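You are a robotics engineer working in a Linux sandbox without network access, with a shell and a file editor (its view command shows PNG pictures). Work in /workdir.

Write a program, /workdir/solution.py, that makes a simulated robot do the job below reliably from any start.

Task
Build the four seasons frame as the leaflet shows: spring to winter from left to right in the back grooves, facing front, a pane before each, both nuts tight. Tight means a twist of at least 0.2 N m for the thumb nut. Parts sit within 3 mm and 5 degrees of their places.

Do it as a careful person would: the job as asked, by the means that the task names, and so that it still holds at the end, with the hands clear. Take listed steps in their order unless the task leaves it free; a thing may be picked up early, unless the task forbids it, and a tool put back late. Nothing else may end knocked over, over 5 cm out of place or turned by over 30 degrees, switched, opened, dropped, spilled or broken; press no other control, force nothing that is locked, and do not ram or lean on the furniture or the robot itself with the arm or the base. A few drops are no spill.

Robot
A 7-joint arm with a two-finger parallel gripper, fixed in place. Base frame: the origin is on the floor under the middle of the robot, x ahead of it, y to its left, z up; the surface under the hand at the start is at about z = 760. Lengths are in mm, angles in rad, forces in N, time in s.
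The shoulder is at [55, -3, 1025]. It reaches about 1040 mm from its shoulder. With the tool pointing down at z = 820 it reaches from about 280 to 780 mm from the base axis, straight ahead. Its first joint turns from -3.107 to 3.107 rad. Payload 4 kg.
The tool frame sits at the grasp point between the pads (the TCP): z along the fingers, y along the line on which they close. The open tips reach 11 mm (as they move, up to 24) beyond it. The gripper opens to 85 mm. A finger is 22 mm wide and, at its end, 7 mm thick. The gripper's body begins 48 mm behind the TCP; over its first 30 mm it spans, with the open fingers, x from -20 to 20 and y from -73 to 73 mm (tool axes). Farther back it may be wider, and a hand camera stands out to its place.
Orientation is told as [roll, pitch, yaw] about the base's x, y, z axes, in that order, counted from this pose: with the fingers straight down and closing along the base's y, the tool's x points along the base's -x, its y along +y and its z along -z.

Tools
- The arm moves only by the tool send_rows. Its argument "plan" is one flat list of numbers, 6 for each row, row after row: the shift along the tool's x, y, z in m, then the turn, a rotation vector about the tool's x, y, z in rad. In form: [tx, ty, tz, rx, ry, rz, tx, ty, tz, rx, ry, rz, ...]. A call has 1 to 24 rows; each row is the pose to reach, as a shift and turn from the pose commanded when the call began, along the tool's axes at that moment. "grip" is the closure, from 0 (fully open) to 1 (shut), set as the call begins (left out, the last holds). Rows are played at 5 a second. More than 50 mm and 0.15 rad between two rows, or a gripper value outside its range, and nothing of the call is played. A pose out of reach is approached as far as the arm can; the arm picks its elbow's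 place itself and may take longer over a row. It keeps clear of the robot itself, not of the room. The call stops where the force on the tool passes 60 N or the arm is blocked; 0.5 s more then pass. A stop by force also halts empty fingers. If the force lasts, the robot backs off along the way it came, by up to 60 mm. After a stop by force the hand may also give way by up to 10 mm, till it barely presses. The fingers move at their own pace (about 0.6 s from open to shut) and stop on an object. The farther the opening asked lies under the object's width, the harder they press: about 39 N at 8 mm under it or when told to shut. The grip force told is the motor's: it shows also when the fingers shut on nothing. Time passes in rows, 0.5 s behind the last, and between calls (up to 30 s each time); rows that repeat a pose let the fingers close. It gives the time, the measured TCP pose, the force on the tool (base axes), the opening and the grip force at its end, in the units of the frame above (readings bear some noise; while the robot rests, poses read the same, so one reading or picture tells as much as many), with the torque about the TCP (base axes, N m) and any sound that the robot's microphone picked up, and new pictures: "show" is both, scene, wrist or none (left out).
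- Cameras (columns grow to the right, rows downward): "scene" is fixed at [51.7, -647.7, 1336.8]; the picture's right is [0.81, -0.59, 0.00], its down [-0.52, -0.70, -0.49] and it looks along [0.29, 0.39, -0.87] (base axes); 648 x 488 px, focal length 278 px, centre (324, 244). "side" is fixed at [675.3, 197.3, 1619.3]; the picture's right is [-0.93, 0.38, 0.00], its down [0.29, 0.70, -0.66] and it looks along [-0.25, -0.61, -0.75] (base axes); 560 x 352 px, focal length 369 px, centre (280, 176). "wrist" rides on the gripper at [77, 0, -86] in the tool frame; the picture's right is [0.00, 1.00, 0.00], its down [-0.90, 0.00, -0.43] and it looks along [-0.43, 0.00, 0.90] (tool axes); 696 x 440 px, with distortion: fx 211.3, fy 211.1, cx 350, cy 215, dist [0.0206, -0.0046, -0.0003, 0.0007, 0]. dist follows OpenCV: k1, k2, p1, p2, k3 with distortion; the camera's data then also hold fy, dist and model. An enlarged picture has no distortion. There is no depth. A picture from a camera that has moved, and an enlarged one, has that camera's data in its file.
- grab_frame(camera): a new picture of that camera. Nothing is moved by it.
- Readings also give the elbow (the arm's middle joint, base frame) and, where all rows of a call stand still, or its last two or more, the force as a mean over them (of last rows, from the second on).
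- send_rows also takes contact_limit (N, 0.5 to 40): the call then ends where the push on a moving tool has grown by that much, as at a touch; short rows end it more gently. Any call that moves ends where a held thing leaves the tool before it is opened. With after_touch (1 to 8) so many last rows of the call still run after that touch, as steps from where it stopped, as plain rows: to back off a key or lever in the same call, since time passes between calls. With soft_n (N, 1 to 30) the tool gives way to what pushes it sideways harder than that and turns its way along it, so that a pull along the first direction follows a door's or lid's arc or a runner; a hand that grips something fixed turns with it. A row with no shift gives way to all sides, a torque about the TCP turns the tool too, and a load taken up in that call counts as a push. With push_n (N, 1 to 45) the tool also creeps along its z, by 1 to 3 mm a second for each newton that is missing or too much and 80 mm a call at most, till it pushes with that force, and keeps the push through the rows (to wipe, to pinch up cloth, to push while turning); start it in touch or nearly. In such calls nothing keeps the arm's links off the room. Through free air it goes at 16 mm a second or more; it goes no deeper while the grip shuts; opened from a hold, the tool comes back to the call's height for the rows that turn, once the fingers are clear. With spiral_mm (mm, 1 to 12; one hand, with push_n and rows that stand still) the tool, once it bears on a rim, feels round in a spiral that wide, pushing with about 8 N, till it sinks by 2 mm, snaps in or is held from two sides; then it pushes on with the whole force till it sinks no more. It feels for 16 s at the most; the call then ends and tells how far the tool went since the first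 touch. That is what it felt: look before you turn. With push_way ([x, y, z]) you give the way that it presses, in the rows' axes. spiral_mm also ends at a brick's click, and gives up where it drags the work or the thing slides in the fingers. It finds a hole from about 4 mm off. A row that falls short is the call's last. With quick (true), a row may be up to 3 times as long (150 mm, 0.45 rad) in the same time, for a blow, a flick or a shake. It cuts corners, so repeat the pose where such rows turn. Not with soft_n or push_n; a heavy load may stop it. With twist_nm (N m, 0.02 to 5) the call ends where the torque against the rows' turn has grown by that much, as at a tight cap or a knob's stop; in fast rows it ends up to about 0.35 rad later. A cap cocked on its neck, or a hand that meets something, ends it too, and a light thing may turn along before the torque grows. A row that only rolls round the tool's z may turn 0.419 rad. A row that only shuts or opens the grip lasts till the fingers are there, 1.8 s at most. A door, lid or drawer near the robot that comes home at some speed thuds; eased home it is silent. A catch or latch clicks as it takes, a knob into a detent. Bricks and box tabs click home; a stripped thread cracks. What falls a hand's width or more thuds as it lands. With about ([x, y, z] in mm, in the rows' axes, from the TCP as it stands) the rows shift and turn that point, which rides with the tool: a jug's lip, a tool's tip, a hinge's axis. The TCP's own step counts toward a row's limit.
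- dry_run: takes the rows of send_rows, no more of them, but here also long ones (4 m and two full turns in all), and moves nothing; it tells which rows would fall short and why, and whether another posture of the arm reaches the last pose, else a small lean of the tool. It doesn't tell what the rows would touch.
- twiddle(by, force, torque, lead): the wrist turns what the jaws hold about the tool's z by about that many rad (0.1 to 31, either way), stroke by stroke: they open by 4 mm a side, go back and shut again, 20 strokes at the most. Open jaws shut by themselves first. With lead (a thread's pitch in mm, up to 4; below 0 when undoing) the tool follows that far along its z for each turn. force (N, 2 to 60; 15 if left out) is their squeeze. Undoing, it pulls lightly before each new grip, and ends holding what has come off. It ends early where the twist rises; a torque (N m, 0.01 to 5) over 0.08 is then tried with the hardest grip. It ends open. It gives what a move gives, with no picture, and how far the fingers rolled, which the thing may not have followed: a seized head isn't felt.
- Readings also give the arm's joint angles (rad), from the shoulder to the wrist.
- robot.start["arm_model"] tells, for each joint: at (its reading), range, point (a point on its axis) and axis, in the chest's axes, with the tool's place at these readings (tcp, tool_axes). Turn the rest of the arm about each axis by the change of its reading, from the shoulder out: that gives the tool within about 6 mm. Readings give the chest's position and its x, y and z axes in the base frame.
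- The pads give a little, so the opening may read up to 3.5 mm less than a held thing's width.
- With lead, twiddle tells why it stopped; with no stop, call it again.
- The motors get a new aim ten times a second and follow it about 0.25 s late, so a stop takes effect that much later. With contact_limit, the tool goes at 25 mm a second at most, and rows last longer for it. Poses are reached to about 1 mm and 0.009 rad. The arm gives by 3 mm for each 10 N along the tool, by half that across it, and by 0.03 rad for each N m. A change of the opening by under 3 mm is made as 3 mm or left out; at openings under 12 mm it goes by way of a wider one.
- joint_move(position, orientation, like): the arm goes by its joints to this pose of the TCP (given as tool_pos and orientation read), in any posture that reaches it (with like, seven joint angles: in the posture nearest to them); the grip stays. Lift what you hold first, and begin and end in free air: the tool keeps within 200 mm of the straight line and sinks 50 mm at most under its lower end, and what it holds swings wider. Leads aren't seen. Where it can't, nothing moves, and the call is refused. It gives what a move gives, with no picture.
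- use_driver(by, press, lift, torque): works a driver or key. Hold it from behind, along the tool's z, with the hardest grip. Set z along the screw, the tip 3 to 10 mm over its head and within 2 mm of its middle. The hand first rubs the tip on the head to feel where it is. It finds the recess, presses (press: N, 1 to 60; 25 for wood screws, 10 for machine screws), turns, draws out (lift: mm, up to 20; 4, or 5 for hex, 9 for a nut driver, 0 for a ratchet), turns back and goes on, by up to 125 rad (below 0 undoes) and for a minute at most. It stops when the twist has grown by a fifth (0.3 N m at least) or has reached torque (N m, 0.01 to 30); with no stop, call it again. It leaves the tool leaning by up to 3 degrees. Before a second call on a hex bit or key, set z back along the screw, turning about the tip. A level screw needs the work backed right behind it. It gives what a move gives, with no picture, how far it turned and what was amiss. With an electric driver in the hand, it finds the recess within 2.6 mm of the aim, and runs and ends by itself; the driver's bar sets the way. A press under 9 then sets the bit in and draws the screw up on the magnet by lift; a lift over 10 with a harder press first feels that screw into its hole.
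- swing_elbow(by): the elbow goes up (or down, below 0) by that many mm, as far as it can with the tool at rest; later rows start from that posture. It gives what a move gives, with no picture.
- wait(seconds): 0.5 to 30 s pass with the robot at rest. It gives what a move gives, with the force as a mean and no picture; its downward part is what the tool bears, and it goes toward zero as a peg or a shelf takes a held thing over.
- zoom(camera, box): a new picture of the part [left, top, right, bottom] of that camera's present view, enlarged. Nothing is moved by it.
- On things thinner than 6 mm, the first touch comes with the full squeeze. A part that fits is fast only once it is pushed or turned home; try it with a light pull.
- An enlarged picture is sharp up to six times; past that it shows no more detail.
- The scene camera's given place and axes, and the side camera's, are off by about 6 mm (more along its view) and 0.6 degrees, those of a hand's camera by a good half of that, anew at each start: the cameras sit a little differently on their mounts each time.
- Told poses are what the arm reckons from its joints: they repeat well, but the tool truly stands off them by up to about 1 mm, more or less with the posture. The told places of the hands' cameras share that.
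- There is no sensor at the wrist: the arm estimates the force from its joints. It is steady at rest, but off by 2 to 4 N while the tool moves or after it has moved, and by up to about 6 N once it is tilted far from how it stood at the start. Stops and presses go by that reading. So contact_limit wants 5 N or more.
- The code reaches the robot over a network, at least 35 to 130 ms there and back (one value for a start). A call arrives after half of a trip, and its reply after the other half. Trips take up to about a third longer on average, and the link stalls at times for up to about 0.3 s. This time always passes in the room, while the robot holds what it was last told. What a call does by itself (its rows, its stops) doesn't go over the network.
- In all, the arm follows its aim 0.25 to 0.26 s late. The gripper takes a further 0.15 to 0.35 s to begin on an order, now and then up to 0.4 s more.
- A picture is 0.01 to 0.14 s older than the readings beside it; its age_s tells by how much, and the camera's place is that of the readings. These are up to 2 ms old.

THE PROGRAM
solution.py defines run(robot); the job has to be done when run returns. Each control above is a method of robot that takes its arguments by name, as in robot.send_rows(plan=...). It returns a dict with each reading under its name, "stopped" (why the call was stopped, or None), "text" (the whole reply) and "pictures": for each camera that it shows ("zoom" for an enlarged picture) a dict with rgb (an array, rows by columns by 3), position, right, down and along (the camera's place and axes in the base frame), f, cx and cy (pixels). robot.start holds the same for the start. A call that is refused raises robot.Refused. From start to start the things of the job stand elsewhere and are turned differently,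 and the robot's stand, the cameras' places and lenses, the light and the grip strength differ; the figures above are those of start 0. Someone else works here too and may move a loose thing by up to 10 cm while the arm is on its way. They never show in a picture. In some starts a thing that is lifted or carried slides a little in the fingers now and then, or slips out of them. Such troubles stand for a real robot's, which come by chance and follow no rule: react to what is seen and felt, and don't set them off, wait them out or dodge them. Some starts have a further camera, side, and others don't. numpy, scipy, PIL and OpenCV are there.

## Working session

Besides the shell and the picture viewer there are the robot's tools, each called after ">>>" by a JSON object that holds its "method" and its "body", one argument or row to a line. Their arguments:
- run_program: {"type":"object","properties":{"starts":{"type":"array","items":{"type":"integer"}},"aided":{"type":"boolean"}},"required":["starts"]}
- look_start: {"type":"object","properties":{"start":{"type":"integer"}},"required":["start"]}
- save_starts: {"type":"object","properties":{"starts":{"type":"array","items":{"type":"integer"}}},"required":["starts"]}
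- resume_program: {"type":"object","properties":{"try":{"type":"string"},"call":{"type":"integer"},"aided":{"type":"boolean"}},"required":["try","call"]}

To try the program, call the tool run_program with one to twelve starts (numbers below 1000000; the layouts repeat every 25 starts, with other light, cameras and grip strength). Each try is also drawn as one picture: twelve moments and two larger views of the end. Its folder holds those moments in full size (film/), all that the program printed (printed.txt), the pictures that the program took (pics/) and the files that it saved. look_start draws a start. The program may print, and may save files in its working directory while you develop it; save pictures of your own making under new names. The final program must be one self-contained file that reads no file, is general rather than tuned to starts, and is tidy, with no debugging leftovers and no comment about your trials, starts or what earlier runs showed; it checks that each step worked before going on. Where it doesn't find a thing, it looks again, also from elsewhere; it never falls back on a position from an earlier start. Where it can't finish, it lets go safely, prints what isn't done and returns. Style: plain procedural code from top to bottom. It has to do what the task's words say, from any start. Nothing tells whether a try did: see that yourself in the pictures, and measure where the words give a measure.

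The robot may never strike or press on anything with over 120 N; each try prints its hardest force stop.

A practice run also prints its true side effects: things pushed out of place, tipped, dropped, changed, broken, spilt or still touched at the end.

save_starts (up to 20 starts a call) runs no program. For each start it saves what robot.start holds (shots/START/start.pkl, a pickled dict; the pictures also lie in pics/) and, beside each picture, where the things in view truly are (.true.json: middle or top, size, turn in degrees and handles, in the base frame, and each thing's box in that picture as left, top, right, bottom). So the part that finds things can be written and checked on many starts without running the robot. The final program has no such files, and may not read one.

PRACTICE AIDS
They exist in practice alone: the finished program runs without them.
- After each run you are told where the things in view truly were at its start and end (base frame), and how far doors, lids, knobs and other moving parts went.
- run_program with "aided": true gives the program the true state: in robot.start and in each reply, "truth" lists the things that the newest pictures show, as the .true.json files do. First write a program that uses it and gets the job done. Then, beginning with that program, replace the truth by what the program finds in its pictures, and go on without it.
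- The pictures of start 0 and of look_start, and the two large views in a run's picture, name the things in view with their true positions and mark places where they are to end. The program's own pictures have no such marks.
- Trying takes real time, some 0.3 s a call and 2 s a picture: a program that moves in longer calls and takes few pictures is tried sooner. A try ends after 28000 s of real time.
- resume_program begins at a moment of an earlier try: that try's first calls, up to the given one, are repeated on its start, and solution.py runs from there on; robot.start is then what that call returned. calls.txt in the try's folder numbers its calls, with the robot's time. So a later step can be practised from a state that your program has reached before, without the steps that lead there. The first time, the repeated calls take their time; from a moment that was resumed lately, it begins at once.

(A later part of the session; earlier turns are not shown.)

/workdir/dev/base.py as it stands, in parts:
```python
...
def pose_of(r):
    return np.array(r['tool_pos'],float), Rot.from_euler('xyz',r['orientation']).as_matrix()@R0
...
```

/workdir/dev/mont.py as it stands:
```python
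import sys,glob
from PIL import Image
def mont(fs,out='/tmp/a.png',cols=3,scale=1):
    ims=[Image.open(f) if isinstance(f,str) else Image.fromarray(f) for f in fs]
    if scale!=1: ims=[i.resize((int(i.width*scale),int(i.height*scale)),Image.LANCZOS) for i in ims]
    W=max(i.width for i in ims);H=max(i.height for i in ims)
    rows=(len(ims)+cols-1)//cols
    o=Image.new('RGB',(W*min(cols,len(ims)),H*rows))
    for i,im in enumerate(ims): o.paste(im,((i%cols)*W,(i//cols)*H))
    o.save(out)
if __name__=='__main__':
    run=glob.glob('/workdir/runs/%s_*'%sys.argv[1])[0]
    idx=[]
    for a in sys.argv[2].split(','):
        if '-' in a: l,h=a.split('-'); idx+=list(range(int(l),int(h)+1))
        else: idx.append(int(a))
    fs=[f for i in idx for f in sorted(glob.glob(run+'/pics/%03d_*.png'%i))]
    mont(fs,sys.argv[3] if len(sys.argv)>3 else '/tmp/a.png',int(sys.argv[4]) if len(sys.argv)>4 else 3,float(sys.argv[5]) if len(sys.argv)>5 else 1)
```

>>> {"method": "run_program", "body": {
  "starts": [2],
  "aided": true
}}

```text
start 2: the program ran to its end; ended at 74 s after 78 calls; force stops 0; side effects: frame summer is still touched; picture: runs/007_start2/film.png
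truly, at the start (base frame, mm): frame post middle [286.0, -457.0, 821.0], turned -139.0 degrees; frame post middle [330.0, -509.0, 821.0], turned -139.0 degrees; frame post middle [374.0, -561.0, 821.0], turned -139.0 degrees; spring picture middle [653.0, -133.0, 811.0], turned -132.0 degrees; clear pane middle [620.0, 27.0, 811.0], turned -132.0 degrees; summer picture middle [555.0, -45.0, 811.0], turned -132.0 degrees; clear pane middle [669.0, -18.0, 811.0], turned -132.0 degrees; autumn picture middle [702.0, -178.0, 811.0], turned -132.0 degrees; clear pane middle [718.0, -62.0, 811.0], turned -132.0 degrees; winter picture middle [604.0, -89.0, 811.0], turned -132.0 degrees; clear pane middle [766.0, -107.0, 811.0], turned -132.0 degrees; top rail middle [222.0, -552.0, 781.0], turned -49.0 degrees; thumb nut middle [235.0, -406.0, 774.0], turned -17.0 degrees; thumb nut middle [199.0, -429.0, 774.0], turned -139.0 degrees; frame post board middle [263.0, -516.0, 772.0], turned -139.0 degrees; frame base middle [470.0, -293.0, 824.0], turned -135.0 degrees
truly, at the end (base frame, mm): frame post middle [286.0, -457.0, 821.0], turned -139.0 degrees; frame post middle [330.0, -509.0, 821.0], turned -139.0 degrees; frame post middle [374.0, -561.0, 821.0], turned -139.0 degrees; spring picture middle [653.0, -133.0, 811.0], turned -132.0 degrees; clear pane middle [620.0, 26.0, 811.0], turned -132.0 degrees; summer picture middle [542.0, -227.0, 939.0], turned -135.0 degrees; clear pane middle [669.0, -18.0, 811.0], turned -132.0 degrees; autumn picture middle [702.0, -178.0, 811.0], turned -132.0 degrees; clear pane middle [718.0, -62.0, 811.0], turned -132.0 degrees; winter picture middle [604.0, -89.0, 811.0], turned -132.0 degrees; clear pane middle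 [767.0, -107.0, 811.0], turned -132.0 degrees; top rail middle [222.0, -552.0, 781.0], turned -49.0 degrees; thumb nut middle [235.0, -406.0, 774.0], turned -17.0 degrees; thumb nut middle [199.0, -429.0, 774.0], turned -139.0 degrees; frame base middle [470.0, -293.0, 824.0], turned -135.0 degrees; picture board middle [662.0, -76.0, 772.0], turned -132.0 degrees
88, 1.438, 0.106, 1.162, -1.819]
x+0.25 [ 0.9 -0.2  0.3] [-2. -0.  0.] [-1.5, -0.3, 0.7] [-0.74, 0.552, -0.188, 1.438, 0.106, 1.162, -1.819]
x+0.25 [1.6 0.2 0.2] [-2. -0.  0.] [-1.2, -0.3, 0.1] [-0.742, 0.552, -0.188, 1.44, 0.106, 1.161, -1.819]
x+0.25 [1.7 0.3 0.1] [-2. -0.  0.] [-1.2, -0.3, 0.0] [-0.742, 0.55, -0.188, 1.44, 0.106, 1.162, -1.819]
x+0.25 [1.7 0.3 0.2] [-2. -0.  0.] [-1.2, -0.2, 0.0] [-0.742, 0.552, -0.188, 1.44, 0.106, 1.162, -1.819]
x-0.25 [1.6 0.4 0.1] [-2. -0.  0.] [-1.2, -0.2, 0.0] [-0.742, 0.552, -0.188, 1.44, 0.106, 1.162, -1.819]
x-0.25 [1.7 0.3 0.1] [-2. -0.  0.] [-1.2, -0.3, -0.1] [-0.742, 0.552, -0.188, 1.44, 0.106, 1.162, -1.819]
x-0.25 [1.6 0.3 0.1] [-2. -0.  0.] [-1.3, -0.3, 0.0] [-0.742, 0.552, -0.188, 1.44, 0.106, 1.162, -1.819]
x-0.25 [ 1.  -0.3  0.2] [-2. -0.  0.] [-0.1, 0.0, -0.7] [-0.74, 0.553, -0.187, 1.438, 0.106, 1.164, -1.819]
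x-0.25 [ 1.1 -0.4  0.3] [-2. -0.  0.] [-0.2, 0.0, -0.6] [-0.74, 0.553, -0.188, 1.438, 0.106, 1.162, -1.819]
x-0.25 [ 1.1 -0.4  0.2] [-2. -0.  0.] [-0.2, 0.0, -0.7] [-0.74, 0.552, -0.188, 1.438, 0.106, 1.162, -1.819]
x-0.25 [ 1.1 -0.4  0.2] [-2. -0.  0.] [-0.2, 0.0, -0.6] [-0.74, 0.552, -0.188, 1.438, 0.106, 1.162, -1.819]
x-0.25 [0.2 0.2 0.2] [-2. -0.  0.] [0.0, 1.1, -0.5] [-0.738, 0.552, -0.188, 1.44, 0.106, 1.162, -1.82]
jm0.0 [0.1 0.2 0.2] [-2. -0.  0.] [-0.7, -0.6, 1.4] [-0.716, 0.548, -0.15, 1.442, 0.084, 1.161, -1.803]
jm0.3 [0.2 0.2 0.2] [-2. -0.  0.] [-1.4, -0.2, 1.1] [-0.696, 0.546, -0.119, 1.442, 0.066, 1.161, -1.787]
jm0.6 [0.3 0.1 0.2] [-2. -0.  0.] [-1.4, -0.2, 1.1] [-0.696, 0.546, -0.119, 1.442, 0.066, 1.161, -1.789]
jm0.9 [0.3 0.1 0.3] [-2. -0.  0.] [-1.4, -0.2, 1.1] [-0.696, 0.546, -0.119, 1.442, 0.066, 1.161, -1.789]
go [555. -45. 964.] err [ 0.1 -0.3  0.3] [-0.0015  0.0013 -0.0038] None [-0.194, 0.52, -0.162, 1.438, 0.089, 1.19, -2.288]
go [555. -45. 864.] err [ 0.   0.1 -0.2] [-0.0056 -0.0017  0.0052] None [-0.188, 0.637, -0.157, 1.595, 0.126, 0.916, -2.314]
2.8 38.6
go [555. -45. 914.] err [0.1 0.2 0.8] [ 0.003  -0.0027  0.0032] None [-0.194, 0.571, -0.159, 1.527, 0.096, 1.049, -2.286]
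go [555. -45. 984.] err [ 0.  -0.9 -0.7] [-0.0001  0.0028 -0.0018] None [-0.208, 0.506, -0.183, 1.4, 0.094, 1.246, -2.29]
go [ 541.4 -228.7  990. ] err [0.2 1.1 1.4] [-0.0014  0.0014 -0.0004] None [-0.513, 0.579, -0.126, 1.243, 0.072, 1.326, -1.965]
[{'name': 'summer picture', 'centre': [542.0, -227.0, 939.0], 'size': [56.0, 3.0, 86.0], 'yaw': -135.0, 'tilt': 0, 'foot_top_z': [896.0, 982.0]}]
```

```bash
cd /workdir; grep "^x+" runs/007_start2/printed.txt | cut -c1-40 | tr '\n' ';'; python3 - <<'E'
import pickle,sys,numpy as np
sys.path.insert(0,'dev')
from base import *; from mont import mont
L=pickle.load(open('runs/007_start2/log.pkl','rb'))
for l in L[::3]:
    p,R=pose_of(dict(tool_pos=l['p'],orientation=l['o'])); c=l['pic']
    print(l['tag'],np.round(R.T@(c['position']-p),1),np.round(R.T@c['along'],3),np.round(R.T@c['right'],3))
mont([l['pic']['rgb'] for l in L if l['tag'] in('endside','pic','pich')]+[L[5]['pic']['rgb'],L[11]['pic']['rgb']],'/tmp/a.png',3)
E
```

```text
x+0.25 [-0.6 -0.1  0.4] [-2. -0.  0.] [-;x+0.25 [-0.6 -0.1  0.3] [-2. -0.  0.] [-;x+0.25 [-0.6 -0.1  0.3] [-2. -0.  0.] [-;x+0.25 [0.2 0.5 0.4] [-2. -0.  0.] [-1.6;x+0.25 [0.1 0.5 0.4] [-2. -0.  0.] [-1.7;x+0.25 [ 0.8 -0.1  0.3] [-2. -0.  0.] [-;x+0.25 [ 0.8 -0.1  0.4] [-2. -0.  0.] [-;x+0.25 [ 0.8 -0.1  0.3] [-2. -0.  0.] [-;x+0.25 [ 0.9 -0.2  0.3] [-2. -0.  0.] [-;x+0.25 [1.6 0.2 0.2] [-2. -0.  0.] [-1.2;x+0.25 [1.7 0.3 0.1] [-2. -0.  0.] [-1.2;x+0.25 [1.7 0.3 0.2] [-2. -0.  0.] [-1.2;cal [ 74.7  -1.6 -86.5] [-0.429  0.001  0.904] [-0.     1.    -0.001]
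cal [ 74.6  -1.6 -86.4] [-0.431  0.001  0.903] [-0.002  1.    -0.002]
cal [ 74.5  -1.1 -86.3] [-0.431 -0.002  0.902] [-0.001  1.     0.002]
cal [ 74.4  -1.2 -86.6] [-0.429 -0.002  0.903] [-0.001  1.     0.002]
end [ 74.4  -1.3 -86.4] [-0.431 -0.     0.902] [-0.001  1.    -0.001]
endside [ 74.3  -1.5 -86.7] [-0.43   0.001  0.903] [-0.001  1.    -0.002]
pic [ 74.8  -1.4 -86.5] [-0.431  0.002  0.902] [ 0.001  1.    -0.002]
 [ 398.  -195.5 -505.3] [-0.291  0.348  0.891] [-0.77  -0.638 -0.003]
```

View /tmp/a.png

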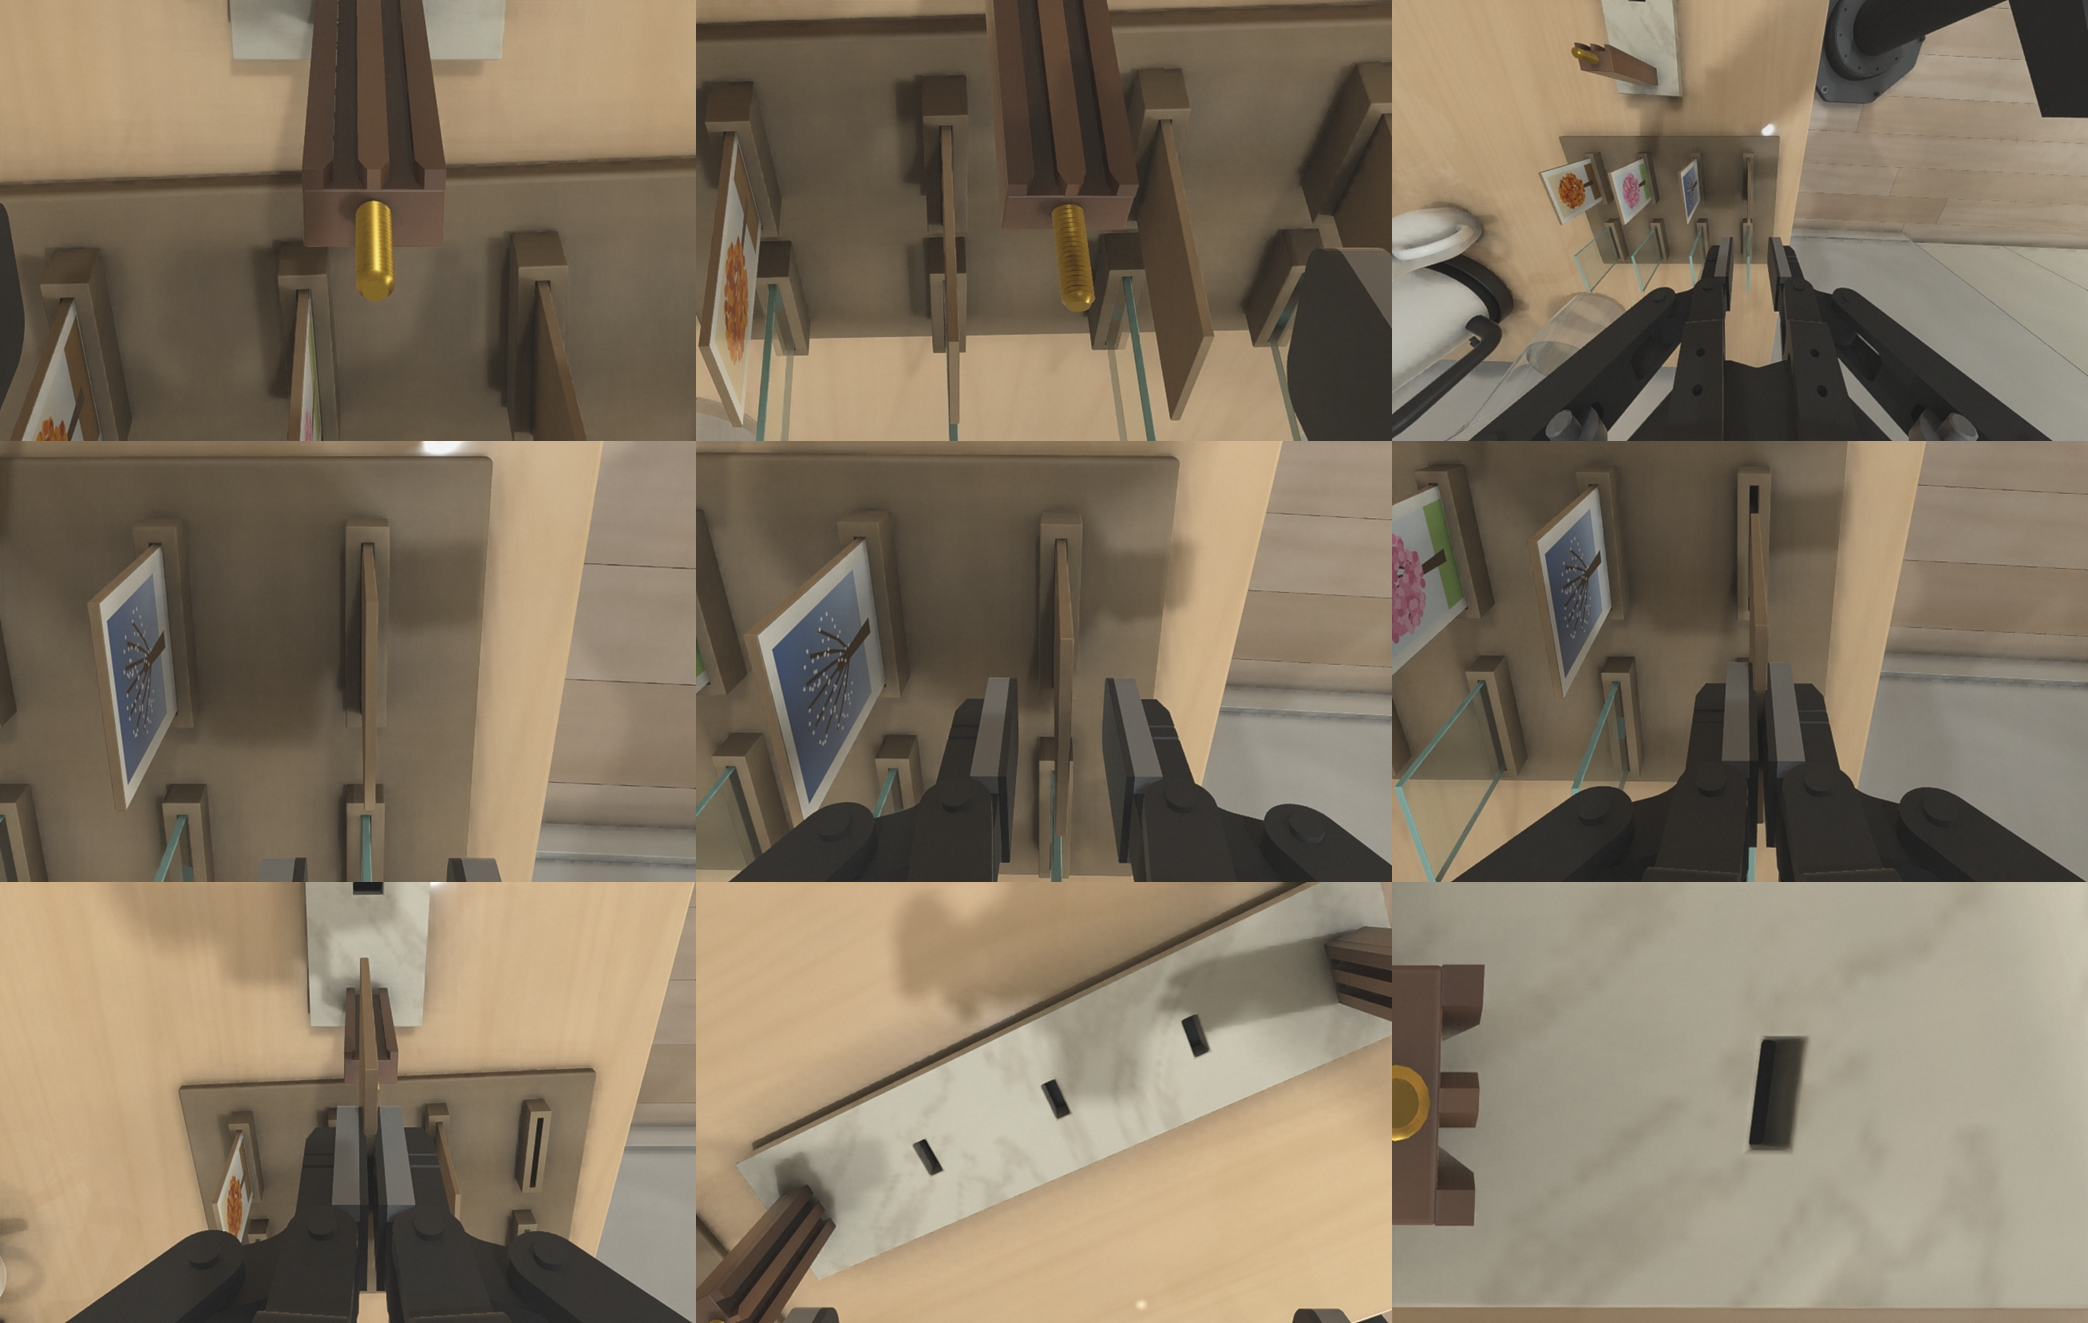

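```bash
cd /workdir; cat > dev/vis0.py <<'E'
import numpy as np, cv2
from scipy.spatial.transform import Rotation as Rot
from scipy.ndimage import gaussian_filter1d
def rv(v): return Rot.from_rotvec(v).as_matrix()
def Rz(a): return rv([0,0,a])
def mkview(pic):
    rgb=pic['rgb'].astype(np.float32)
    l=np.log(rgb+12)
    feat=np.dstack([l.mean(2),2*(l[...,0]-l[...,1]),2*(l[...,1]-l[...,2])]).astype(np.float32)
    return dict(rgb=pic['rgb'],feat=feat,A=np.array([pic['right'],pic['down'],pic['along']],float),C=np.array(pic['position'],float),f=pic['f'],c=np.array([pic['cx'],pic['cy']])-.5)
def rect(x0,x1,y0,y1,z):
    c=[(x0,y0,z),(x1,y0,z),(x1,y1,z),(x0,y1,z)]
    return [(c[i],c[(i+1)%4]) for i in range(4)]
def pix(v,Q): return v['f']*Q[...,:2]/Q[...,2:]+v['c']
def ortho(v,A,C,o,ex,ey,xs,ys):
    P=o+xs[None,:,None]*ex+ys[:,None,None]*ey
    uv=pix(v,(P-C)@A.T).astype(np.float32)
    return cv2.remap(v['rgb'],uv[...,0],uv[...,1],cv2.INTER_CUBIC)
E
cat > /tmp/cal.py <<'E'
import sys,pickle; sys.path.insert(0,'/workdir/dev')
from vis0 import *
from scipy.optimize import least_squares
from mont import mont
L=pickle.load(open('/workdir/runs/007_start2/log.pkl','rb'))
V=[mkview(l['pic']) for l in L]
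def cam(v,x): return rv(x[3:6])@v['A'], v['C']+v['A'].T@x[:3]
# mortise centroid detection
obs=[]
B=np.array([470,-293,780.])
for i,l in enumerate(L):
    if l['tag'] not in('cal','mort'): continue
    v=V[i]
    for k in(-1,0,1):
        P=B+Rz(np.radians(-135))@np.array([k*64,0,0]); u=pix(v,v['A']@(P-v['C']))
        r=int(v['f']/230*16)
        if not(r<u[0]<696-r and r<u[1]<440-r): continue
        g=v['rgb'].astype(float).mean(2)[int(u[1])-r:int(u[1])+r,int(u[0])-r:int(u[0])+r]
        g=cv2.resize(g,None,fx=4,fy=4,interpolation=cv2.INTER_CUBIC)
        m=(g<0.72*np.median(g)).astype(np.uint8)
        n,lab,st,ce=cv2.connectedComponentsWithStats(m); j=1+np.argmax(st[1:,4])
        if st[j,4]>16*(v['f']/230)**2*220: continue
        obs.append((i,k,(ce[j]+.5)/4-.5+[int(u[0])-r,int(u[1])-r]))
def res(x):
    o=[]
    for i,k,u in obs:
        A,C=cam(V[i],x); P=x[6:9]+Rz(x[9])@np.array([k*x[10],0,0]); q=A@(P-C)
        o+=list((pix(V[i],q)-u)*q[2]/V[i]['f'])
    return np.r_[o,x[:3]/30,x[3:6]/.06,(x[8]-780)*1]
s=least_squares(res,np.r_[np.zeros(6),B,np.radians(-135),64],loss='soft_l1',f_scale=.2)
x=s.x; print(np.round(x,4),np.degrees(x[9])); print([(o[0],o[1]) for o in obs]); print(np.round(res(x),2))
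pickle.dump(x,open('/tmp/x.pkl','wb'))
R=Rz(x[9]); ims=[]
def grid(im,xs,ys,st):
    im=im.copy()
    for j,a in enumerate(xs):
        if abs(a/st-round(a/st))<1e-6: im[:12,j]=255; cv2.putText(im,'%g'%round(a),(j-10,24),0,.4,(255,255,255))
    for j,a in enumerate(ys):
        if abs(a/st-round(a/st))<1e-6: im[j,:12]=255; cv2.putText(im,'%g'%round(a),(14,j+4),0,.4,(255,255,255))
    return im
for i,z,cx in((10,868,-128),(12,868,128),(13,780,64)):
    A,C=cam(V[i],x); xs=cx+np.arange(-300,300)/20; ys=np.arange(-300,300)/20
    ims.append(grid(ortho(V[i],A,C,np.r_[x[6:8],z],R[:,0],R[:,1],xs,ys),xs,ys,2))
mont(ims,'/tmp/a.png',3)
E
python3 /tmp/cal.py
```

```text
[-4.075500e+00 -1.699200e+00 -1.600000e+00 -1.000000e-04 -0.000000e+00
  3.000000e-04  4.701760e+02 -2.928646e+02  7.800016e+02 -2.353200e+00
  6.336800e+01] -134.8301916156254
[(0, -1), (0, 0), (0, 1), (1, -1), (1, 0), (1, 1), (2, -1), (2, 0), (2, 1), (3, -1), (3, 0), (3, 1), (4, -1), (4, 0), (4, 1), (5, -1), (5, 0), (5, 1), (6, -1), (6, 0), (6, 1), (7, -1), (7, 0), (8, -1), (8, 0), (8, 1), (9, -1), (9, 0), (9, 1), (11, -1), (13, 1)]
[-0.06 -0.03  0.04  0.07 -0.03  0.22 -0.05  0.07 -0.02  0.27 -0.06  0.4
  0.08 -0.13 -0.16  0.01 -0.04 -0.04  0.08  0.02 -0.04  0.02 -0.01 -0.04
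  0.17 -0.09  0.09 -0.13  0.08  0.21  0.18  0.03  0.15 -0.03  0.1   0.15
 -0.07 -0.15 -0.03 -0.22 -7.7   2.26 -0.1   0.11 -0.09 -0.03 -0.08 -0.12
  0.04 -0.18 -0.15 -0.08 -0.01 -0.05  0.05 -0.12  0.05  0.07  0.05 -0.11
  0.13 -0.03 -0.14 -0.06 -0.05 -0.   -0.    0.    0.  ]
```

View /tmp/a.png

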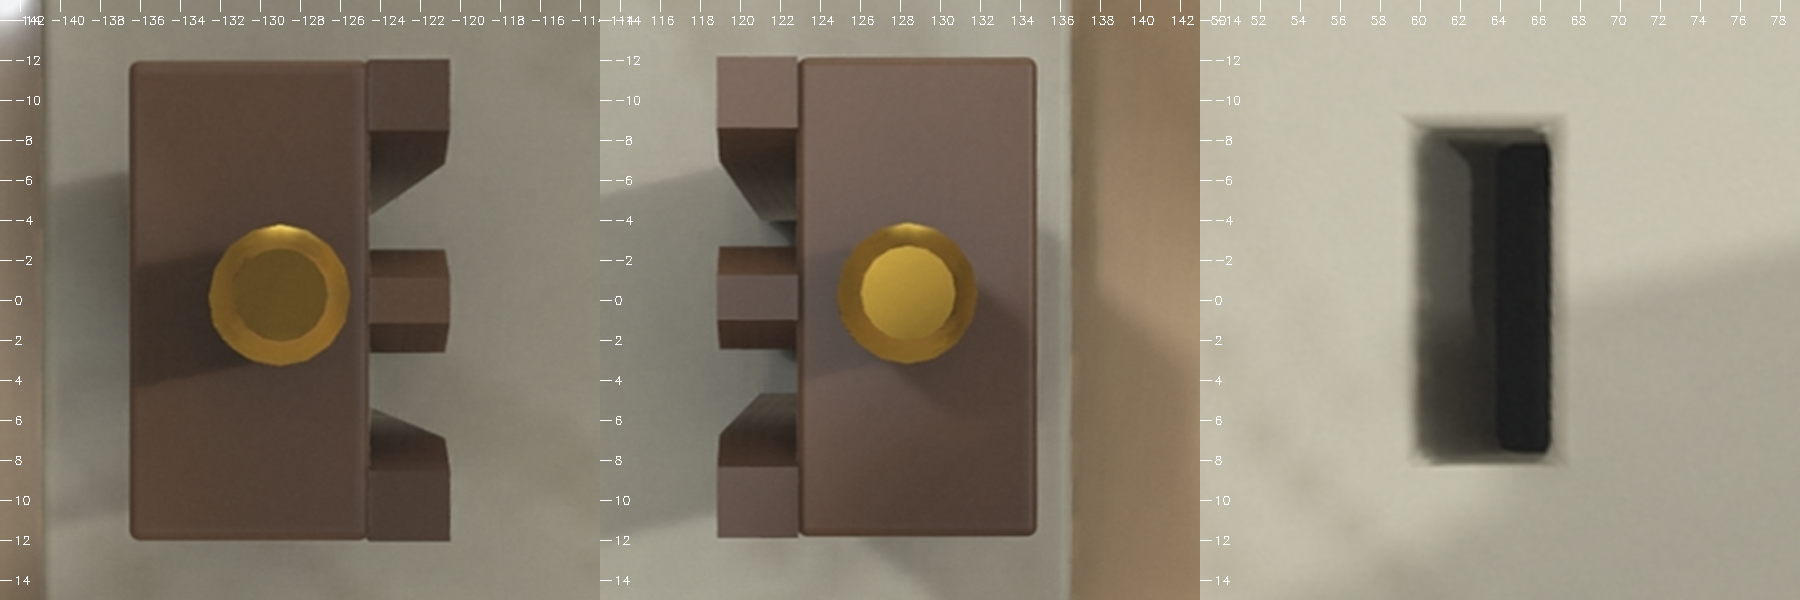

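```bash
cd /workdir
cat > dev/p1_vision.py <<'E'
# ---------------------------------------------------------------- geometry

def rot(vector):
    return Rotation.from_rotvec(vector).as_matrix()


def rot_z(angle):
    return rot([0.0, 0.0, angle])


def pose(position=(0, 0, 0), axes=np.eye(3)):
    """A 4 x 4 pose from a position and a matrix whose columns are the axes."""
    matrix = np.eye(4)
    matrix[:3, :3] = axes
    matrix[:3, 3] = position
    return matrix


def shifted(frame, step):
    """The frame after a shift and a turn (six numbers) along its own axes."""
    return frame @ pose(step[:3], rot(step[3:]))


def apply(frame, points):
    return np.asarray(points, float) @ frame[:3, :3].T + frame[:3, 3]


def difference(start, end):
    """The shift and turn, along the axes of start, that lead to end."""
    step = inv(start) @ end
    return np.r_[step[:3, 3], Rotation.from_matrix(step[:3, :3]).as_rotvec()]


def heading(frame):
    return np.arctan2(frame[1, 0], frame[0, 0])


def lean(frame):
    return np.arccos(np.clip(frame[2, 2], -1, 1))


def upright(frame):
    return pose(frame[:3, 3], rot_z(heading(frame)))


# ---------------------------------------------------------------- part models
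# A model holds the edges that show in pictures and the boxes that hide things.

def outline(corners):
    return [(corners[i - 1], corners[i]) for i in range(len(corners))]


def rectangle(x0, x1, y0, y1, z):
    return outline([(x0, y0, z), (x1, y0, z), (x1, y1, z), (x0, y1, z)])


def circle(x, y, z, radius, sides=16):
    angles = np.arange(sides) * 2 * np.pi / sides
    return outline([(x + radius * np.cos(a), y + radius * np.sin(a), z) for a in angles])


def uprights(xs, ys, z0, z1):
    return [((x, y, z0), (x, y, z1)) for x in xs for y in ys]


def box_edges(x0, x1, y0, y1, z0, z1):
    return (rectangle(x0, x1, y0, y1, z0) + rectangle(x0, x1, y0, y1, z1)
            + uprights((x0, x1), (y0, y1), z0, z1))


def model(edges, boxes):
    return {"edges": np.array(edges, float).reshape(-1, 2, 3),
            "boxes": [(np.eye(4), np.array(b, float).reshape(3, 2)) for b in boxes]}


def placed_boxes(part, frame):
    return [(frame @ own, np.array(limits)) for own, limits in part["boxes"]]


def combined(*placed):
    """One model from several (model, pose) pairs."""
    return {"edges": np.concatenate([apply(f, m["edges"]) for m, f in placed]),
            "boxes": [b for m, f in placed for b in placed_boxes(m, f)]}


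def ribs(core, tip, z0, z1):
    """Edges and boxes of the three ribs that form the two grooves on a post's side."""
    edges = uprights([tip], (-12, 12), z0, z1) + uprights([tip], (-7, -2.5, 2.5, 7), z0, z1 - 4)
    boxes = []
    for y0, y1, top0, top1 in ((-12, -7, -12, -8.4), (-2.5, 2.5, -1.2, 1.2), (7, 12, 8.4, 12)):
        edges += [((tip, y0, z0), (tip, y1, z0)), ((tip, top0, z1), (tip, top1, z1))]
        boxes.append((min(core, tip), max(core, tip), y0, y1, z0, z1 - 1))
    return edges, boxes


def post_model():
    """Origin: the middle of the tenon's end; z up the post."""
    edges = rectangle(-3, 3, -8, 8, 0) + uprights((-3, 3), (-8, 8), 0, TENON)
    boxes = [(-3, 3, -8, 8, 0, TENON), (-3, 3, -12, 12, TENON, POST_LENGTH)]
    for side in (-1, 1):
        more_edges, more_boxes = ribs(3 * side, 7 * side, TENON, POST_LENGTH)
        edges += more_edges + [((-7, 12 * side, z), (7, 12 * side, z)) for z in (TENON, POST_LENGTH)]
        boxes += more_boxes
    return model(edges, boxes)


def base_model():
    """Origin: the middle of the top face; x to the right and y to the back."""
    edges = rectangle(-145, 145, -BASE_HALF_WIDTH, BASE_HALF_WIDTH, 0)
    boxes = [(-145, 145, -BASE_HALF_WIDTH, BASE_HALF_WIDTH, -20, 0)]
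    for x in MORTISES:
        edges += rectangle(x - 3.4, x + 3.4, -8.4, 8.4, 0)
    for side in (-1, 1):
        tip, core, back = (side * (2 * PITCH + d) for d in (-7, -3, 9))
        more_edges, more_boxes = ribs(core, tip, 0, POST_TOP)
        edges += more_edges + uprights([back], (-12, 12), 0, POST_TOP)
        for z in (0, POST_TOP):
            edges += [((tip, y, z), (back, y, z)) for y in (-12, 12)] + [((back, -12, z), (back, 12, z))]
        stud = side * STUD_X
        boxes += more_boxes + [(min(core, back), max(core, back), -12, 12, 0, POST_TOP),
                               (stud - 3.5, stud + 3.5, -3.5, 3.5, POST_TOP, STUD_TOP)]
    return model(edges, boxes)


def hand_boxes(tool, width):
    """Boxes that hold the fingers and the gripper's body at this opening."""
    half = width / 2
    tip = fingertip(width) + 1.5
    boxes = [(-40, 40, -75, 75, -120, -52)]
    for inner, outer, depth, z0, z1 in ((0.3, 9, 12.5, tip - 41, tip), (3, 17, 12.5, tip - 41, tip - 8),
                                        (3, 30, 16, -60, tip - 30), (3, 65, 21, -60, tip - 44)):
        boxes += [(-depth, depth, half + inner, half + outer, z0, z1),
                  (-depth, depth, -half - outer, -half - inner, z0, z1)]
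    return placed_boxes(model([], boxes), tool)


def fingertip(width):
    """How far the fingertips reach beyond the TCP at this opening."""
    return float(np.interp(width, (0, 15, 30, 45, 60, 72, 85), (24.3, 24.2, 23.4, 21.7, 19, 15.8, 11)))


# ---------------------------------------------------------------- fitting models to pictures

def make_view(picture, frame, boxes=()):
    """A picture ready for measuring; frame is its camera's pose (right, down, along)."""
    level = np.log(picture["rgb"].astype(np.float32) + 12)
    features = np.dstack([level.mean(2), 2 * (level[..., 0] - level[..., 1]),
                          2 * (level[..., 1] - level[..., 2])])
    return {"rgb": picture["rgb"], "features": features, "frame": frame, "f": picture["f"],
            "centre": np.array([picture["cx"], picture["cy"]]) - 0.5, "boxes": list(boxes)}


def project(view, points):
    local = apply(inv(view["frame"]), points)
    return view["f"] * local[..., :2] / np.maximum(local[..., 2:], 1.0) + view["centre"]


def in_sight(view, points, boxes, margin=3):
    """Which points lie inside the picture with no box between them and the camera."""
    pixels = project(view, points)
    size = np.array(view["rgb"].shape[1::-1])
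    seen = np.all((pixels > margin) & (pixels < size - 1 - margin), axis=-1)
    seen &= apply(inv(view["frame"]), points)[..., 2] > 20
    for frame, limits in list(boxes) + view["boxes"]:
        back = inv(frame)
        eye = apply(back, view["frame"][:3, 3])
        ray = apply(back, points) - eye + 1e-9
        near, far = (limits[:, 0] + 0.15 - eye) / ray, (limits[:, 1] - 0.15 - eye) / ray
        enter, leave = np.minimum(near, far).max(-1), np.maximum(near, far).min(-1)
        seen &= ~((enter < leave) & (enter < 1) & (leave > 0))
    return seen


def sample(image, pixels):
    """The image's values at an array of pixel positions."""
    flat = pixels.reshape(-1, 2).astype(np.float32)
    padded = np.resize(flat, (-(-len(flat) // 1024), 1024, 2))
    values = cv2.remap(image, padded[..., 0], padded[..., 1], cv2.INTER_LINEAR,
                       borderMode=cv2.BORDER_REPLICATE)
    return values.reshape(-1, *image.shape[2:])[:len(flat)].reshape(*pixels.shape[:-1], *image.shape[2:])


def edge_pieces(view, part, frame, others, reach):
    """Cuts the visible edges into pieces and reads the picture's contrast across each."""
    edges = part["edges"]
    ends = project(view, apply(frame, edges))
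    counts = np.clip(np.ceil(np.linalg.norm(ends[:, 1] - ends[:, 0], axis=1) / 22), 1, 24).astype(int)
    owner = np.repeat(np.arange(len(edges)), counts)
    middle = np.concatenate([(np.arange(n) + 0.5) / n for n in counts])
    shares = middle[:, None] + np.linspace(-0.4, 0.4, 7) / counts[owner, None]
    points = edges[owner, :1] + shares[..., None] * (edges[owner, 1:] - edges[owner, :1])
    world = apply(frame, points)
    pixels = project(view, world)
    along = pixels[:, -1] - pixels[:, 0]
    length = np.linalg.norm(along, axis=1)
    keep = in_sight(view, world[:, ::3], placed_boxes(part, frame) + list(others)).all(1) & (length > 2)
    if not keep.any():
        return None
    points, pixels, along, length = points[keep, 3], pixels[keep], along[keep], length[keep]
    normal = np.c_[-along[:, 1], along[:, 0]] / length[:, None]
    offsets = np.arange(-reach, reach + 1)
    strips = sample(view["features"], pixels[:, :, None] + offsets[:, None] * normal[:, None, None])
    slope = gaussian_filter1d(strips.mean(1), 1.0, axis=1, order=1)
    moves = [project(view, apply(shifted(frame, step), points)) for step in np.eye(6) * 1e-3]
    jacobian = np.stack([((m - pixels[:, 3]) * normal).sum(1) * 1e3 for m in moves], axis=1)
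    scale = view["f"] / apply(inv(view["frame"]) @ frame, points)[:, 2]
    return {"points": points, "pixels": pixels[:, 3], "normal": normal, "jacobian": jacobian,
            "contrast": np.linalg.norm(slope, axis=2), "scale": scale, "edge": owner[keep],
            "weight": np.clip(length / 12, 0.3, 1.0)}


def gather_pieces(views, part, frame, others, reach):
    found = [(i, edge_pieces(view, part, frame, others, reach)) for i, view in enumerate(views)]
    found = [dict(p, view=np.full(len(p["edge"]), i)) for i, p in found if p is not None]
    if not found:
        return None
    pieces = {key: np.concatenate([p[key] for p in found]) for key in found[0]}
    contrast = pieces["contrast"]
    left, right = np.roll(contrast, 1, axis=1), np.roll(contrast, -1, axis=1)
    peak = (contrast >= left) & (contrast > right)
    peak[:, [0, -1]] = False
    excess = np.maximum(contrast - 1.5 * np.median(contrast, axis=1, keepdims=True), 0)
    pieces["strength"] = peak * excess / (excess + 0.03) * pieces["weight"][:, None]
    pieces["offset"] = (np.arange(-reach, reach + 1)
                        + peak * 0.5 * (right - left) / np.maximum(2 * contrast - left - right, 1e-6))
    return pieces


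def settle(pieces, step, prior, spread, widths):
    """Pulls a pose step onto the nearest edges, within ever narrower bands (pixels)."""
    rows = np.arange(len(pieces["edge"]))
    jacobian = pieces["jacobian"]
    noise = np.maximum(0.5, 0.15 * pieces["scale"])
    for width in widths:
        band = np.maximum(width, 1.6 * noise)
        miss = pieces["offset"] - (jacobian @ step)[:, None]
        support = pieces["strength"] * np.exp(-0.5 * (miss / band[:, None]) ** 2)
        best = support.argmax(1)
        support, offset = support[rows, best], pieces["offset"][rows, best]
        weight = support / band ** 2
        information = jacobian.T @ (weight[:, None] * jacobian) + np.diag(spread ** -2.0)
        step = np.linalg.solve(information, jacobian.T @ (weight * offset) + prior / spread ** 2)
    return step, support, offset, information


def fit(views, part, guess, spread, others=()):
    """The part's pose that matches the pictures best.

    spread tells how far the guess may be off along and about the part's axes.
    The result's quality is the share of the visible edges that the pictures show.
    """
    spread = np.maximum(np.array(spread, float), 1e-5)
    nothing = {"frame": guess, "quality": 0.0, "count": 0}
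    pieces = gather_pieces(views, part, guess, others, 4)
    if pieces is None:
        return nothing
    travel = np.linalg.norm(pieces["jacobian"] * spread, axis=1)
    reach = int(np.clip(3 * np.percentile(travel, 90) + 6, 8, 150))
    pieces = gather_pieces(views, part, guess, others, reach)
    blur = max(1.0, np.median(travel) / 7)
    landscape = grey_dilation(pieces["strength"], structure=np.zeros((1, 2 * int(blur) + 1)))
    landscape = gaussian_filter1d(landscape, blur, axis=1)
    trials = np.random.default_rng(0).normal(size=(6000, 6)) * 1.2
    trials[0] = 0
    columns = np.clip(np.rint((trials * spread) @ pieces["jacobian"].T).astype(int) + reach, 0, 2 * reach)
    scores = landscape[np.arange(len(landscape)), columns].sum(1)
    best_score, best_step = -np.inf, None
    for index in np.r_[0, np.argsort(-scores)[:24]]:
        step, support, _, _ = settle(pieces, trials[index] * spread, np.zeros(6), spread,
                                     blur * np.array([2, 1.5, 1, 0.7, 0.4, 0, 0]))
        score = support.sum() - 0.01 * len(support) * np.sum((step / spread) ** 2) / 2
        if score > best_score:
            best_score, best_step = score, step
    frame = shifted(guess, best_step)
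    for _ in range(2):
        pieces = gather_pieces(views, part, frame, others, 10)
        if pieces is None:
            return nothing
        step, support, offset, information = settle(pieces, np.zeros(6), difference(frame, guess),
                                                    spread, (2, 1.5, 1, 0))
        frame = shifted(frame, step)
    return {"frame": frame, "quality": support.sum() / pieces["weight"].sum(), "count": len(support),
            "doubt": np.sqrt(np.diag(inv(information))), "support": support, "pieces": pieces,
            "matches": pieces["pixels"] + offset[:, None] * pieces["normal"]}
E
cat > dev/p0_head.py <<'E'
"""Builds the four seasons frame: posts, pictures, panes, top rail and thumb nuts.

Lengths are in mm and angles in rad. Poses are 4 x 4 matrices in the robot's base frame.
"""
import cv2
import numpy as np
from numpy.linalg import inv
from scipy.ndimage import gaussian_filter1d, grey_dilation
from scipy.optimize import least_squares
from scipy.spatial.transform import Rotation

# The kit's measures. Heights on the frame count from the top face of its base.
TABLE_Z = 760.0
BASE_HEIGHT = 20.0
BASE_HALF_WIDTH = 33.0
PITCH = 63.4
MORTISES = (-PITCH, 0.0, PITCH)
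BAYS = (-1.5 * PITCH, -0.5 * PITCH, 0.5 * PITCH, 1.5 * PITCH)
GROOVE_Y = 4.75
POST_TOP = 88.0
POST_LENGTH = 102.0
TENON = 14.0
STUD_X = 128.7
STUD_TOP = 108.0


E
cat > dev/dbg.py <<'E'
def draw(view, part, res, i=0, guess=None):
    im=view['rgb'].copy()
    if 'pieces' not in res: return im
    p=res['pieces']; m=p['view']==i
    uv=project(view,apply(res['frame'],p['points'][m])); n=p['normal'][m]; s=res['support'][m]/p['weight'][m]
    for u,nn,ss in zip(uv,n,s):
        t=np.array([nn[1],-nn[0]])*4
        cv2.line(im,tuple(np.rint((u-t)*16).astype(int)),tuple(np.rint((u+t)*16).astype(int)),(0,255,0) if ss>.3 else (255,0,0),1,cv2.LINE_AA,4)
    return im
def told(pic):
    A=np.array([pic['right'],pic['down'],pic['along']],float).T
    return pose(pic['position'],Rotation.from_matrix(A).as_matrix())
def edge_resid(views,part,res):
    p=res['pieces']; out={}
    for k in range(len(p['edge'])):
        if res['support'][k]<.15: continue
        v=views[p['view'][k]]
        r=(res['matches'][k]-project(v,apply(res['frame'],p['points'][k])))@p['normal'][k]
        out.setdefault(p['edge'][k],[]).append((r,p['jacobian'][k,:3]))
    for e,l in sorted(out.items()):
        J=np.array([x[1] for x in l]); r=np.array([x[0] for x in l])
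        d=np.linalg.solve(J.T@J+np.eye(3)*.5,J.T@r)
        print(part['edges'][e].round(1).tolist(),len(l),d.round(2))
E
cat > /tmp/cal.py <<'E'
import sys,pickle,time; sys.path.insert(0,'/workdir/dev')
for f in('p0_head','p1_vision','dbg'): exec(open('/workdir/dev/%s.py'%f).read())
from mont import mont
np.set_printoptions(suppress=True,linewidth=150)
L=pickle.load(open('/workdir/runs/007_start2/log.pkl','rb'))
R0=np.diag([-1.,1,-1])
def tool(l): return pose(l['p'],Rotation.from_euler('xyz',l['o']).as_matrix()@R0)
L=[l for l in L if l['tag'] in('cal','mort','end','endside')]
V=[make_view(l['pic'],told(l['pic']),hand_boxes(tool(l),85)) for l in L]
BASE=base_model(); g=pose([472,-291,780],rot_z(np.radians(-134)))
fits=[]
for v in V[:10]:
    t=time.time(); r=fit([v],BASE,g,[4,4,3,.008,.008,.02]); fits.append(r)
    print(r['frame'][:3,3].round(1),np.degrees(heading(r['frame'])).round(2),round(r['quality'],2),r['count'],round(time.time()-t,2))
def calib(V,fits,g):
    def res(x):
        o=[]
        for v,r in zip(V,fits):
            p=r['pieces']; w=dict(v,frame=shifted(v['frame'],x[:6]))
            o.append(((project(w,apply(shifted(g,x[6:]),p['points']))-r['matches'])*p['normal']).sum(1)/p['scale']*np.sqrt(r['support']))
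        return np.r_[np.concatenate(o)/.3,x/[3,3,3,.006,.006,.006,10,10,3,.003,.003,.1]]
    s=least_squares(res,np.zeros(12),loss='soft_l1',x_scale=[1,1,1,.005,.005,.005]*2)
    print(s.x.round(4),np.sqrt(np.mean(s.fun**2))*.3); return s.x
x=calib(V[:10],fits,g)
V2=[dict(v,frame=shifted(v['frame'],x[:6])) for v in V]; g2=shifted(g,x[6:])
fits=[fit([v],BASE,g2,[.7,.7,.5,.002,.002,.003]) for v in V2]
x=calib(V,fits,g)
V2=[dict(v,frame=shifted(v['frame'],x[:6])) for v in V]; g2=shifted(g,x[6:])
r=fit(V2,BASE,g2,[.5,.5,.5,.001,.001,.003]); print(r['frame'].round(4),r['quality'])
edge_resid(V2,BASE,r)
mont([draw(V2[i],BASE,r,i) for i in(0,2,4,5,10,14)],'/tmp/a.png',3)
E
python3 /tmp/cal.py | awk 'NR<=32 || NR%3==0'
```

```text
[ 474.1 -290.   779.2] -134.94 0.51 108 0.04
[ 473.9 -290.   779.7] -134.93 0.51 145 0.05
[ 468.7 -288.9  782.6] -134.91 0.56 86 0.03
[ 468.2 -289.4  785.3] -134.88 0.59 50 0.02
[ 465.8 -291.6  779.7] -134.85 0.52 107 0.03
[ 465.6 -291.8  780. ] -134.91 0.52 132 0.04
[ 467.2 -296.5  779.6] -134.9 0.47 99 0.03
[ 467.5 -296.5  780.3] -134.98 0.51 110 0.04
[ 472.6 -296.9  781.3] -134.84 0.53 93 0.03
[ 474.5 -294.2  785.7] -134.91 0.59 52 0.03
[-2.9875 -1.7971 -0.9634  0.0016 -0.0032 -0.0016  2.5451 -0.0295  0.0833 -0.0019  0.0007 -0.016 ] 0.3004838317849219
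[-2.4419 -1.5901 -1.9819  0.0009 -0.0049 -0.0027  2.5968 -0.0842  0.6922 -0.0028 -0.     -0.0156] 0.25086515177743746
[[  -0.7059    0.7083    0.0015  470.1564]
 [  -0.7083   -0.7059   -0.0018 -292.8224]
 [  -0.0002   -0.0024    1.      780.4076]
 [   0.        0.        0.        1.    ]] 0.49599118390906805
[[-145.0, 33.0, 0.0], [-145.0, -33.0, 0.0]] 14 [ 0.16 -0.   -0.48]
[[-145.0, -33.0, 0.0], [145.0, -33.0, 0.0]] 116 [ 0.   -0.34  0.43]
[[145.0, -33.0, 0.0], [145.0, 33.0, 0.0]] 24 [-0.12 -0.   -0.62]
[[145.0, 33.0, 0.0], [-145.0, 33.0, 0.0]] 70 [-0.    0.94 -0.93]
[[-66.8, 8.4, 0.0], [-66.8, -8.4, 0.0]] 20 [ 0.15 -0.   -0.17]
[[-66.8, -8.4, 0.0], [-60.0, -8.4, 0.0]] 12 [-0.   -0.04 -0.51]
[[-60.0, -8.4, 0.0], [-60.0, 8.4, 0.0]] 21 [0.05 0.   0.27]
[[-60.0, 8.4, 0.0], [-66.8, 8.4, 0.0]] 12 [-0.   -0.04 -0.42]
[[-3.4, 8.4, 0.0], [-3.4, -8.4, 0.0]] 15 [ 0.09 -0.   -0.41]
[[-3.4, -8.4, 0.0], [3.4, -8.4, 0.0]] 10 [ 0.    0.11 -0.56]
[[3.4, -8.4, 0.0], [3.4, 8.4, 0.0]] 19 [-0.05 -0.   -0.42]
[[3.4, 8.4, 0.0], [-3.4, 8.4, 0.0]] 10 [ 0.   -0.16 -0.65]
[[60.0, 8.4, 0.0], [60.0, -8.4, 0.0]] 21 [ 0.06 -0.   -0.31]
[[60.0, -8.4, 0.0], [66.8, -8.4, 0.0]] 12 [ 0.    0.09 -0.66]
[[66.8, -8.4, 0.0], [66.8, 8.4, 0.0]] 27 [-0.06  0.   -0.3 ]
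[[66.8, 8.4, 0.0], [60.0, 8.4, 0.0]] 12 [ 0.    0.04 -0.62]
[[-119.8, -12.0, 0.0], [-119.8, -12.0, 88.0]] 43 [-0.25 -0.01 -0.  ]
[[-119.8, -2.5, 0.0], [-119.8, -2.5, 84.0]] 37 [-0.24 -0.15 -0.  ]
[[-119.8, -12.0, 0.0], [-119.8, -7.0, 0.0]] 8 [-0.07  0.    0.13]
[[-119.8, -1.2, 88.0], [-119.8, 1.2, 88.0]] 8 [0.1  0.   0.06]
[[-135.8, -12.0, 0.0], [-135.8, -12.0, 88.0]] 9 [-0.2   0.07 -0.  ]
[[-119.8, 12.0, 0.0], [-135.8, 12.0, 0.0]] 4 [ 0.    0.15 -0.04]
[[-135.8, -12.0, 88.0], [-135.8, 12.0, 88.0]] 20 [ 0.1   0.   -0.14]
[[119.8, -7.0, 0.0], [119.8, -7.0, 84.0]] 27 [ 0.02  0.19 -0.  ]
[[119.8, 7.0, 0.0], [119.8, 7.0, 84.0]] 22 [ 0.07 -0.08 -0.  ]
[[119.8, -2.5, 0.0], [119.8, 2.5, 0.0]] 6 [-0.18  0.    0.13]
[[119.8, 8.4, 88.0], [119.8, 12.0, 88.0]] 4 [-0.11  0.    0.17]
[[119.8, -12.0, 0.0], [135.8, -12.0, 0.0]] 6 [-0.   -0.09 -0.36]
[[119.8, 12.0, 88.0], [135.8, 12.0, 88.0]] 12 [ 0.   -0.03 -0.03]
```

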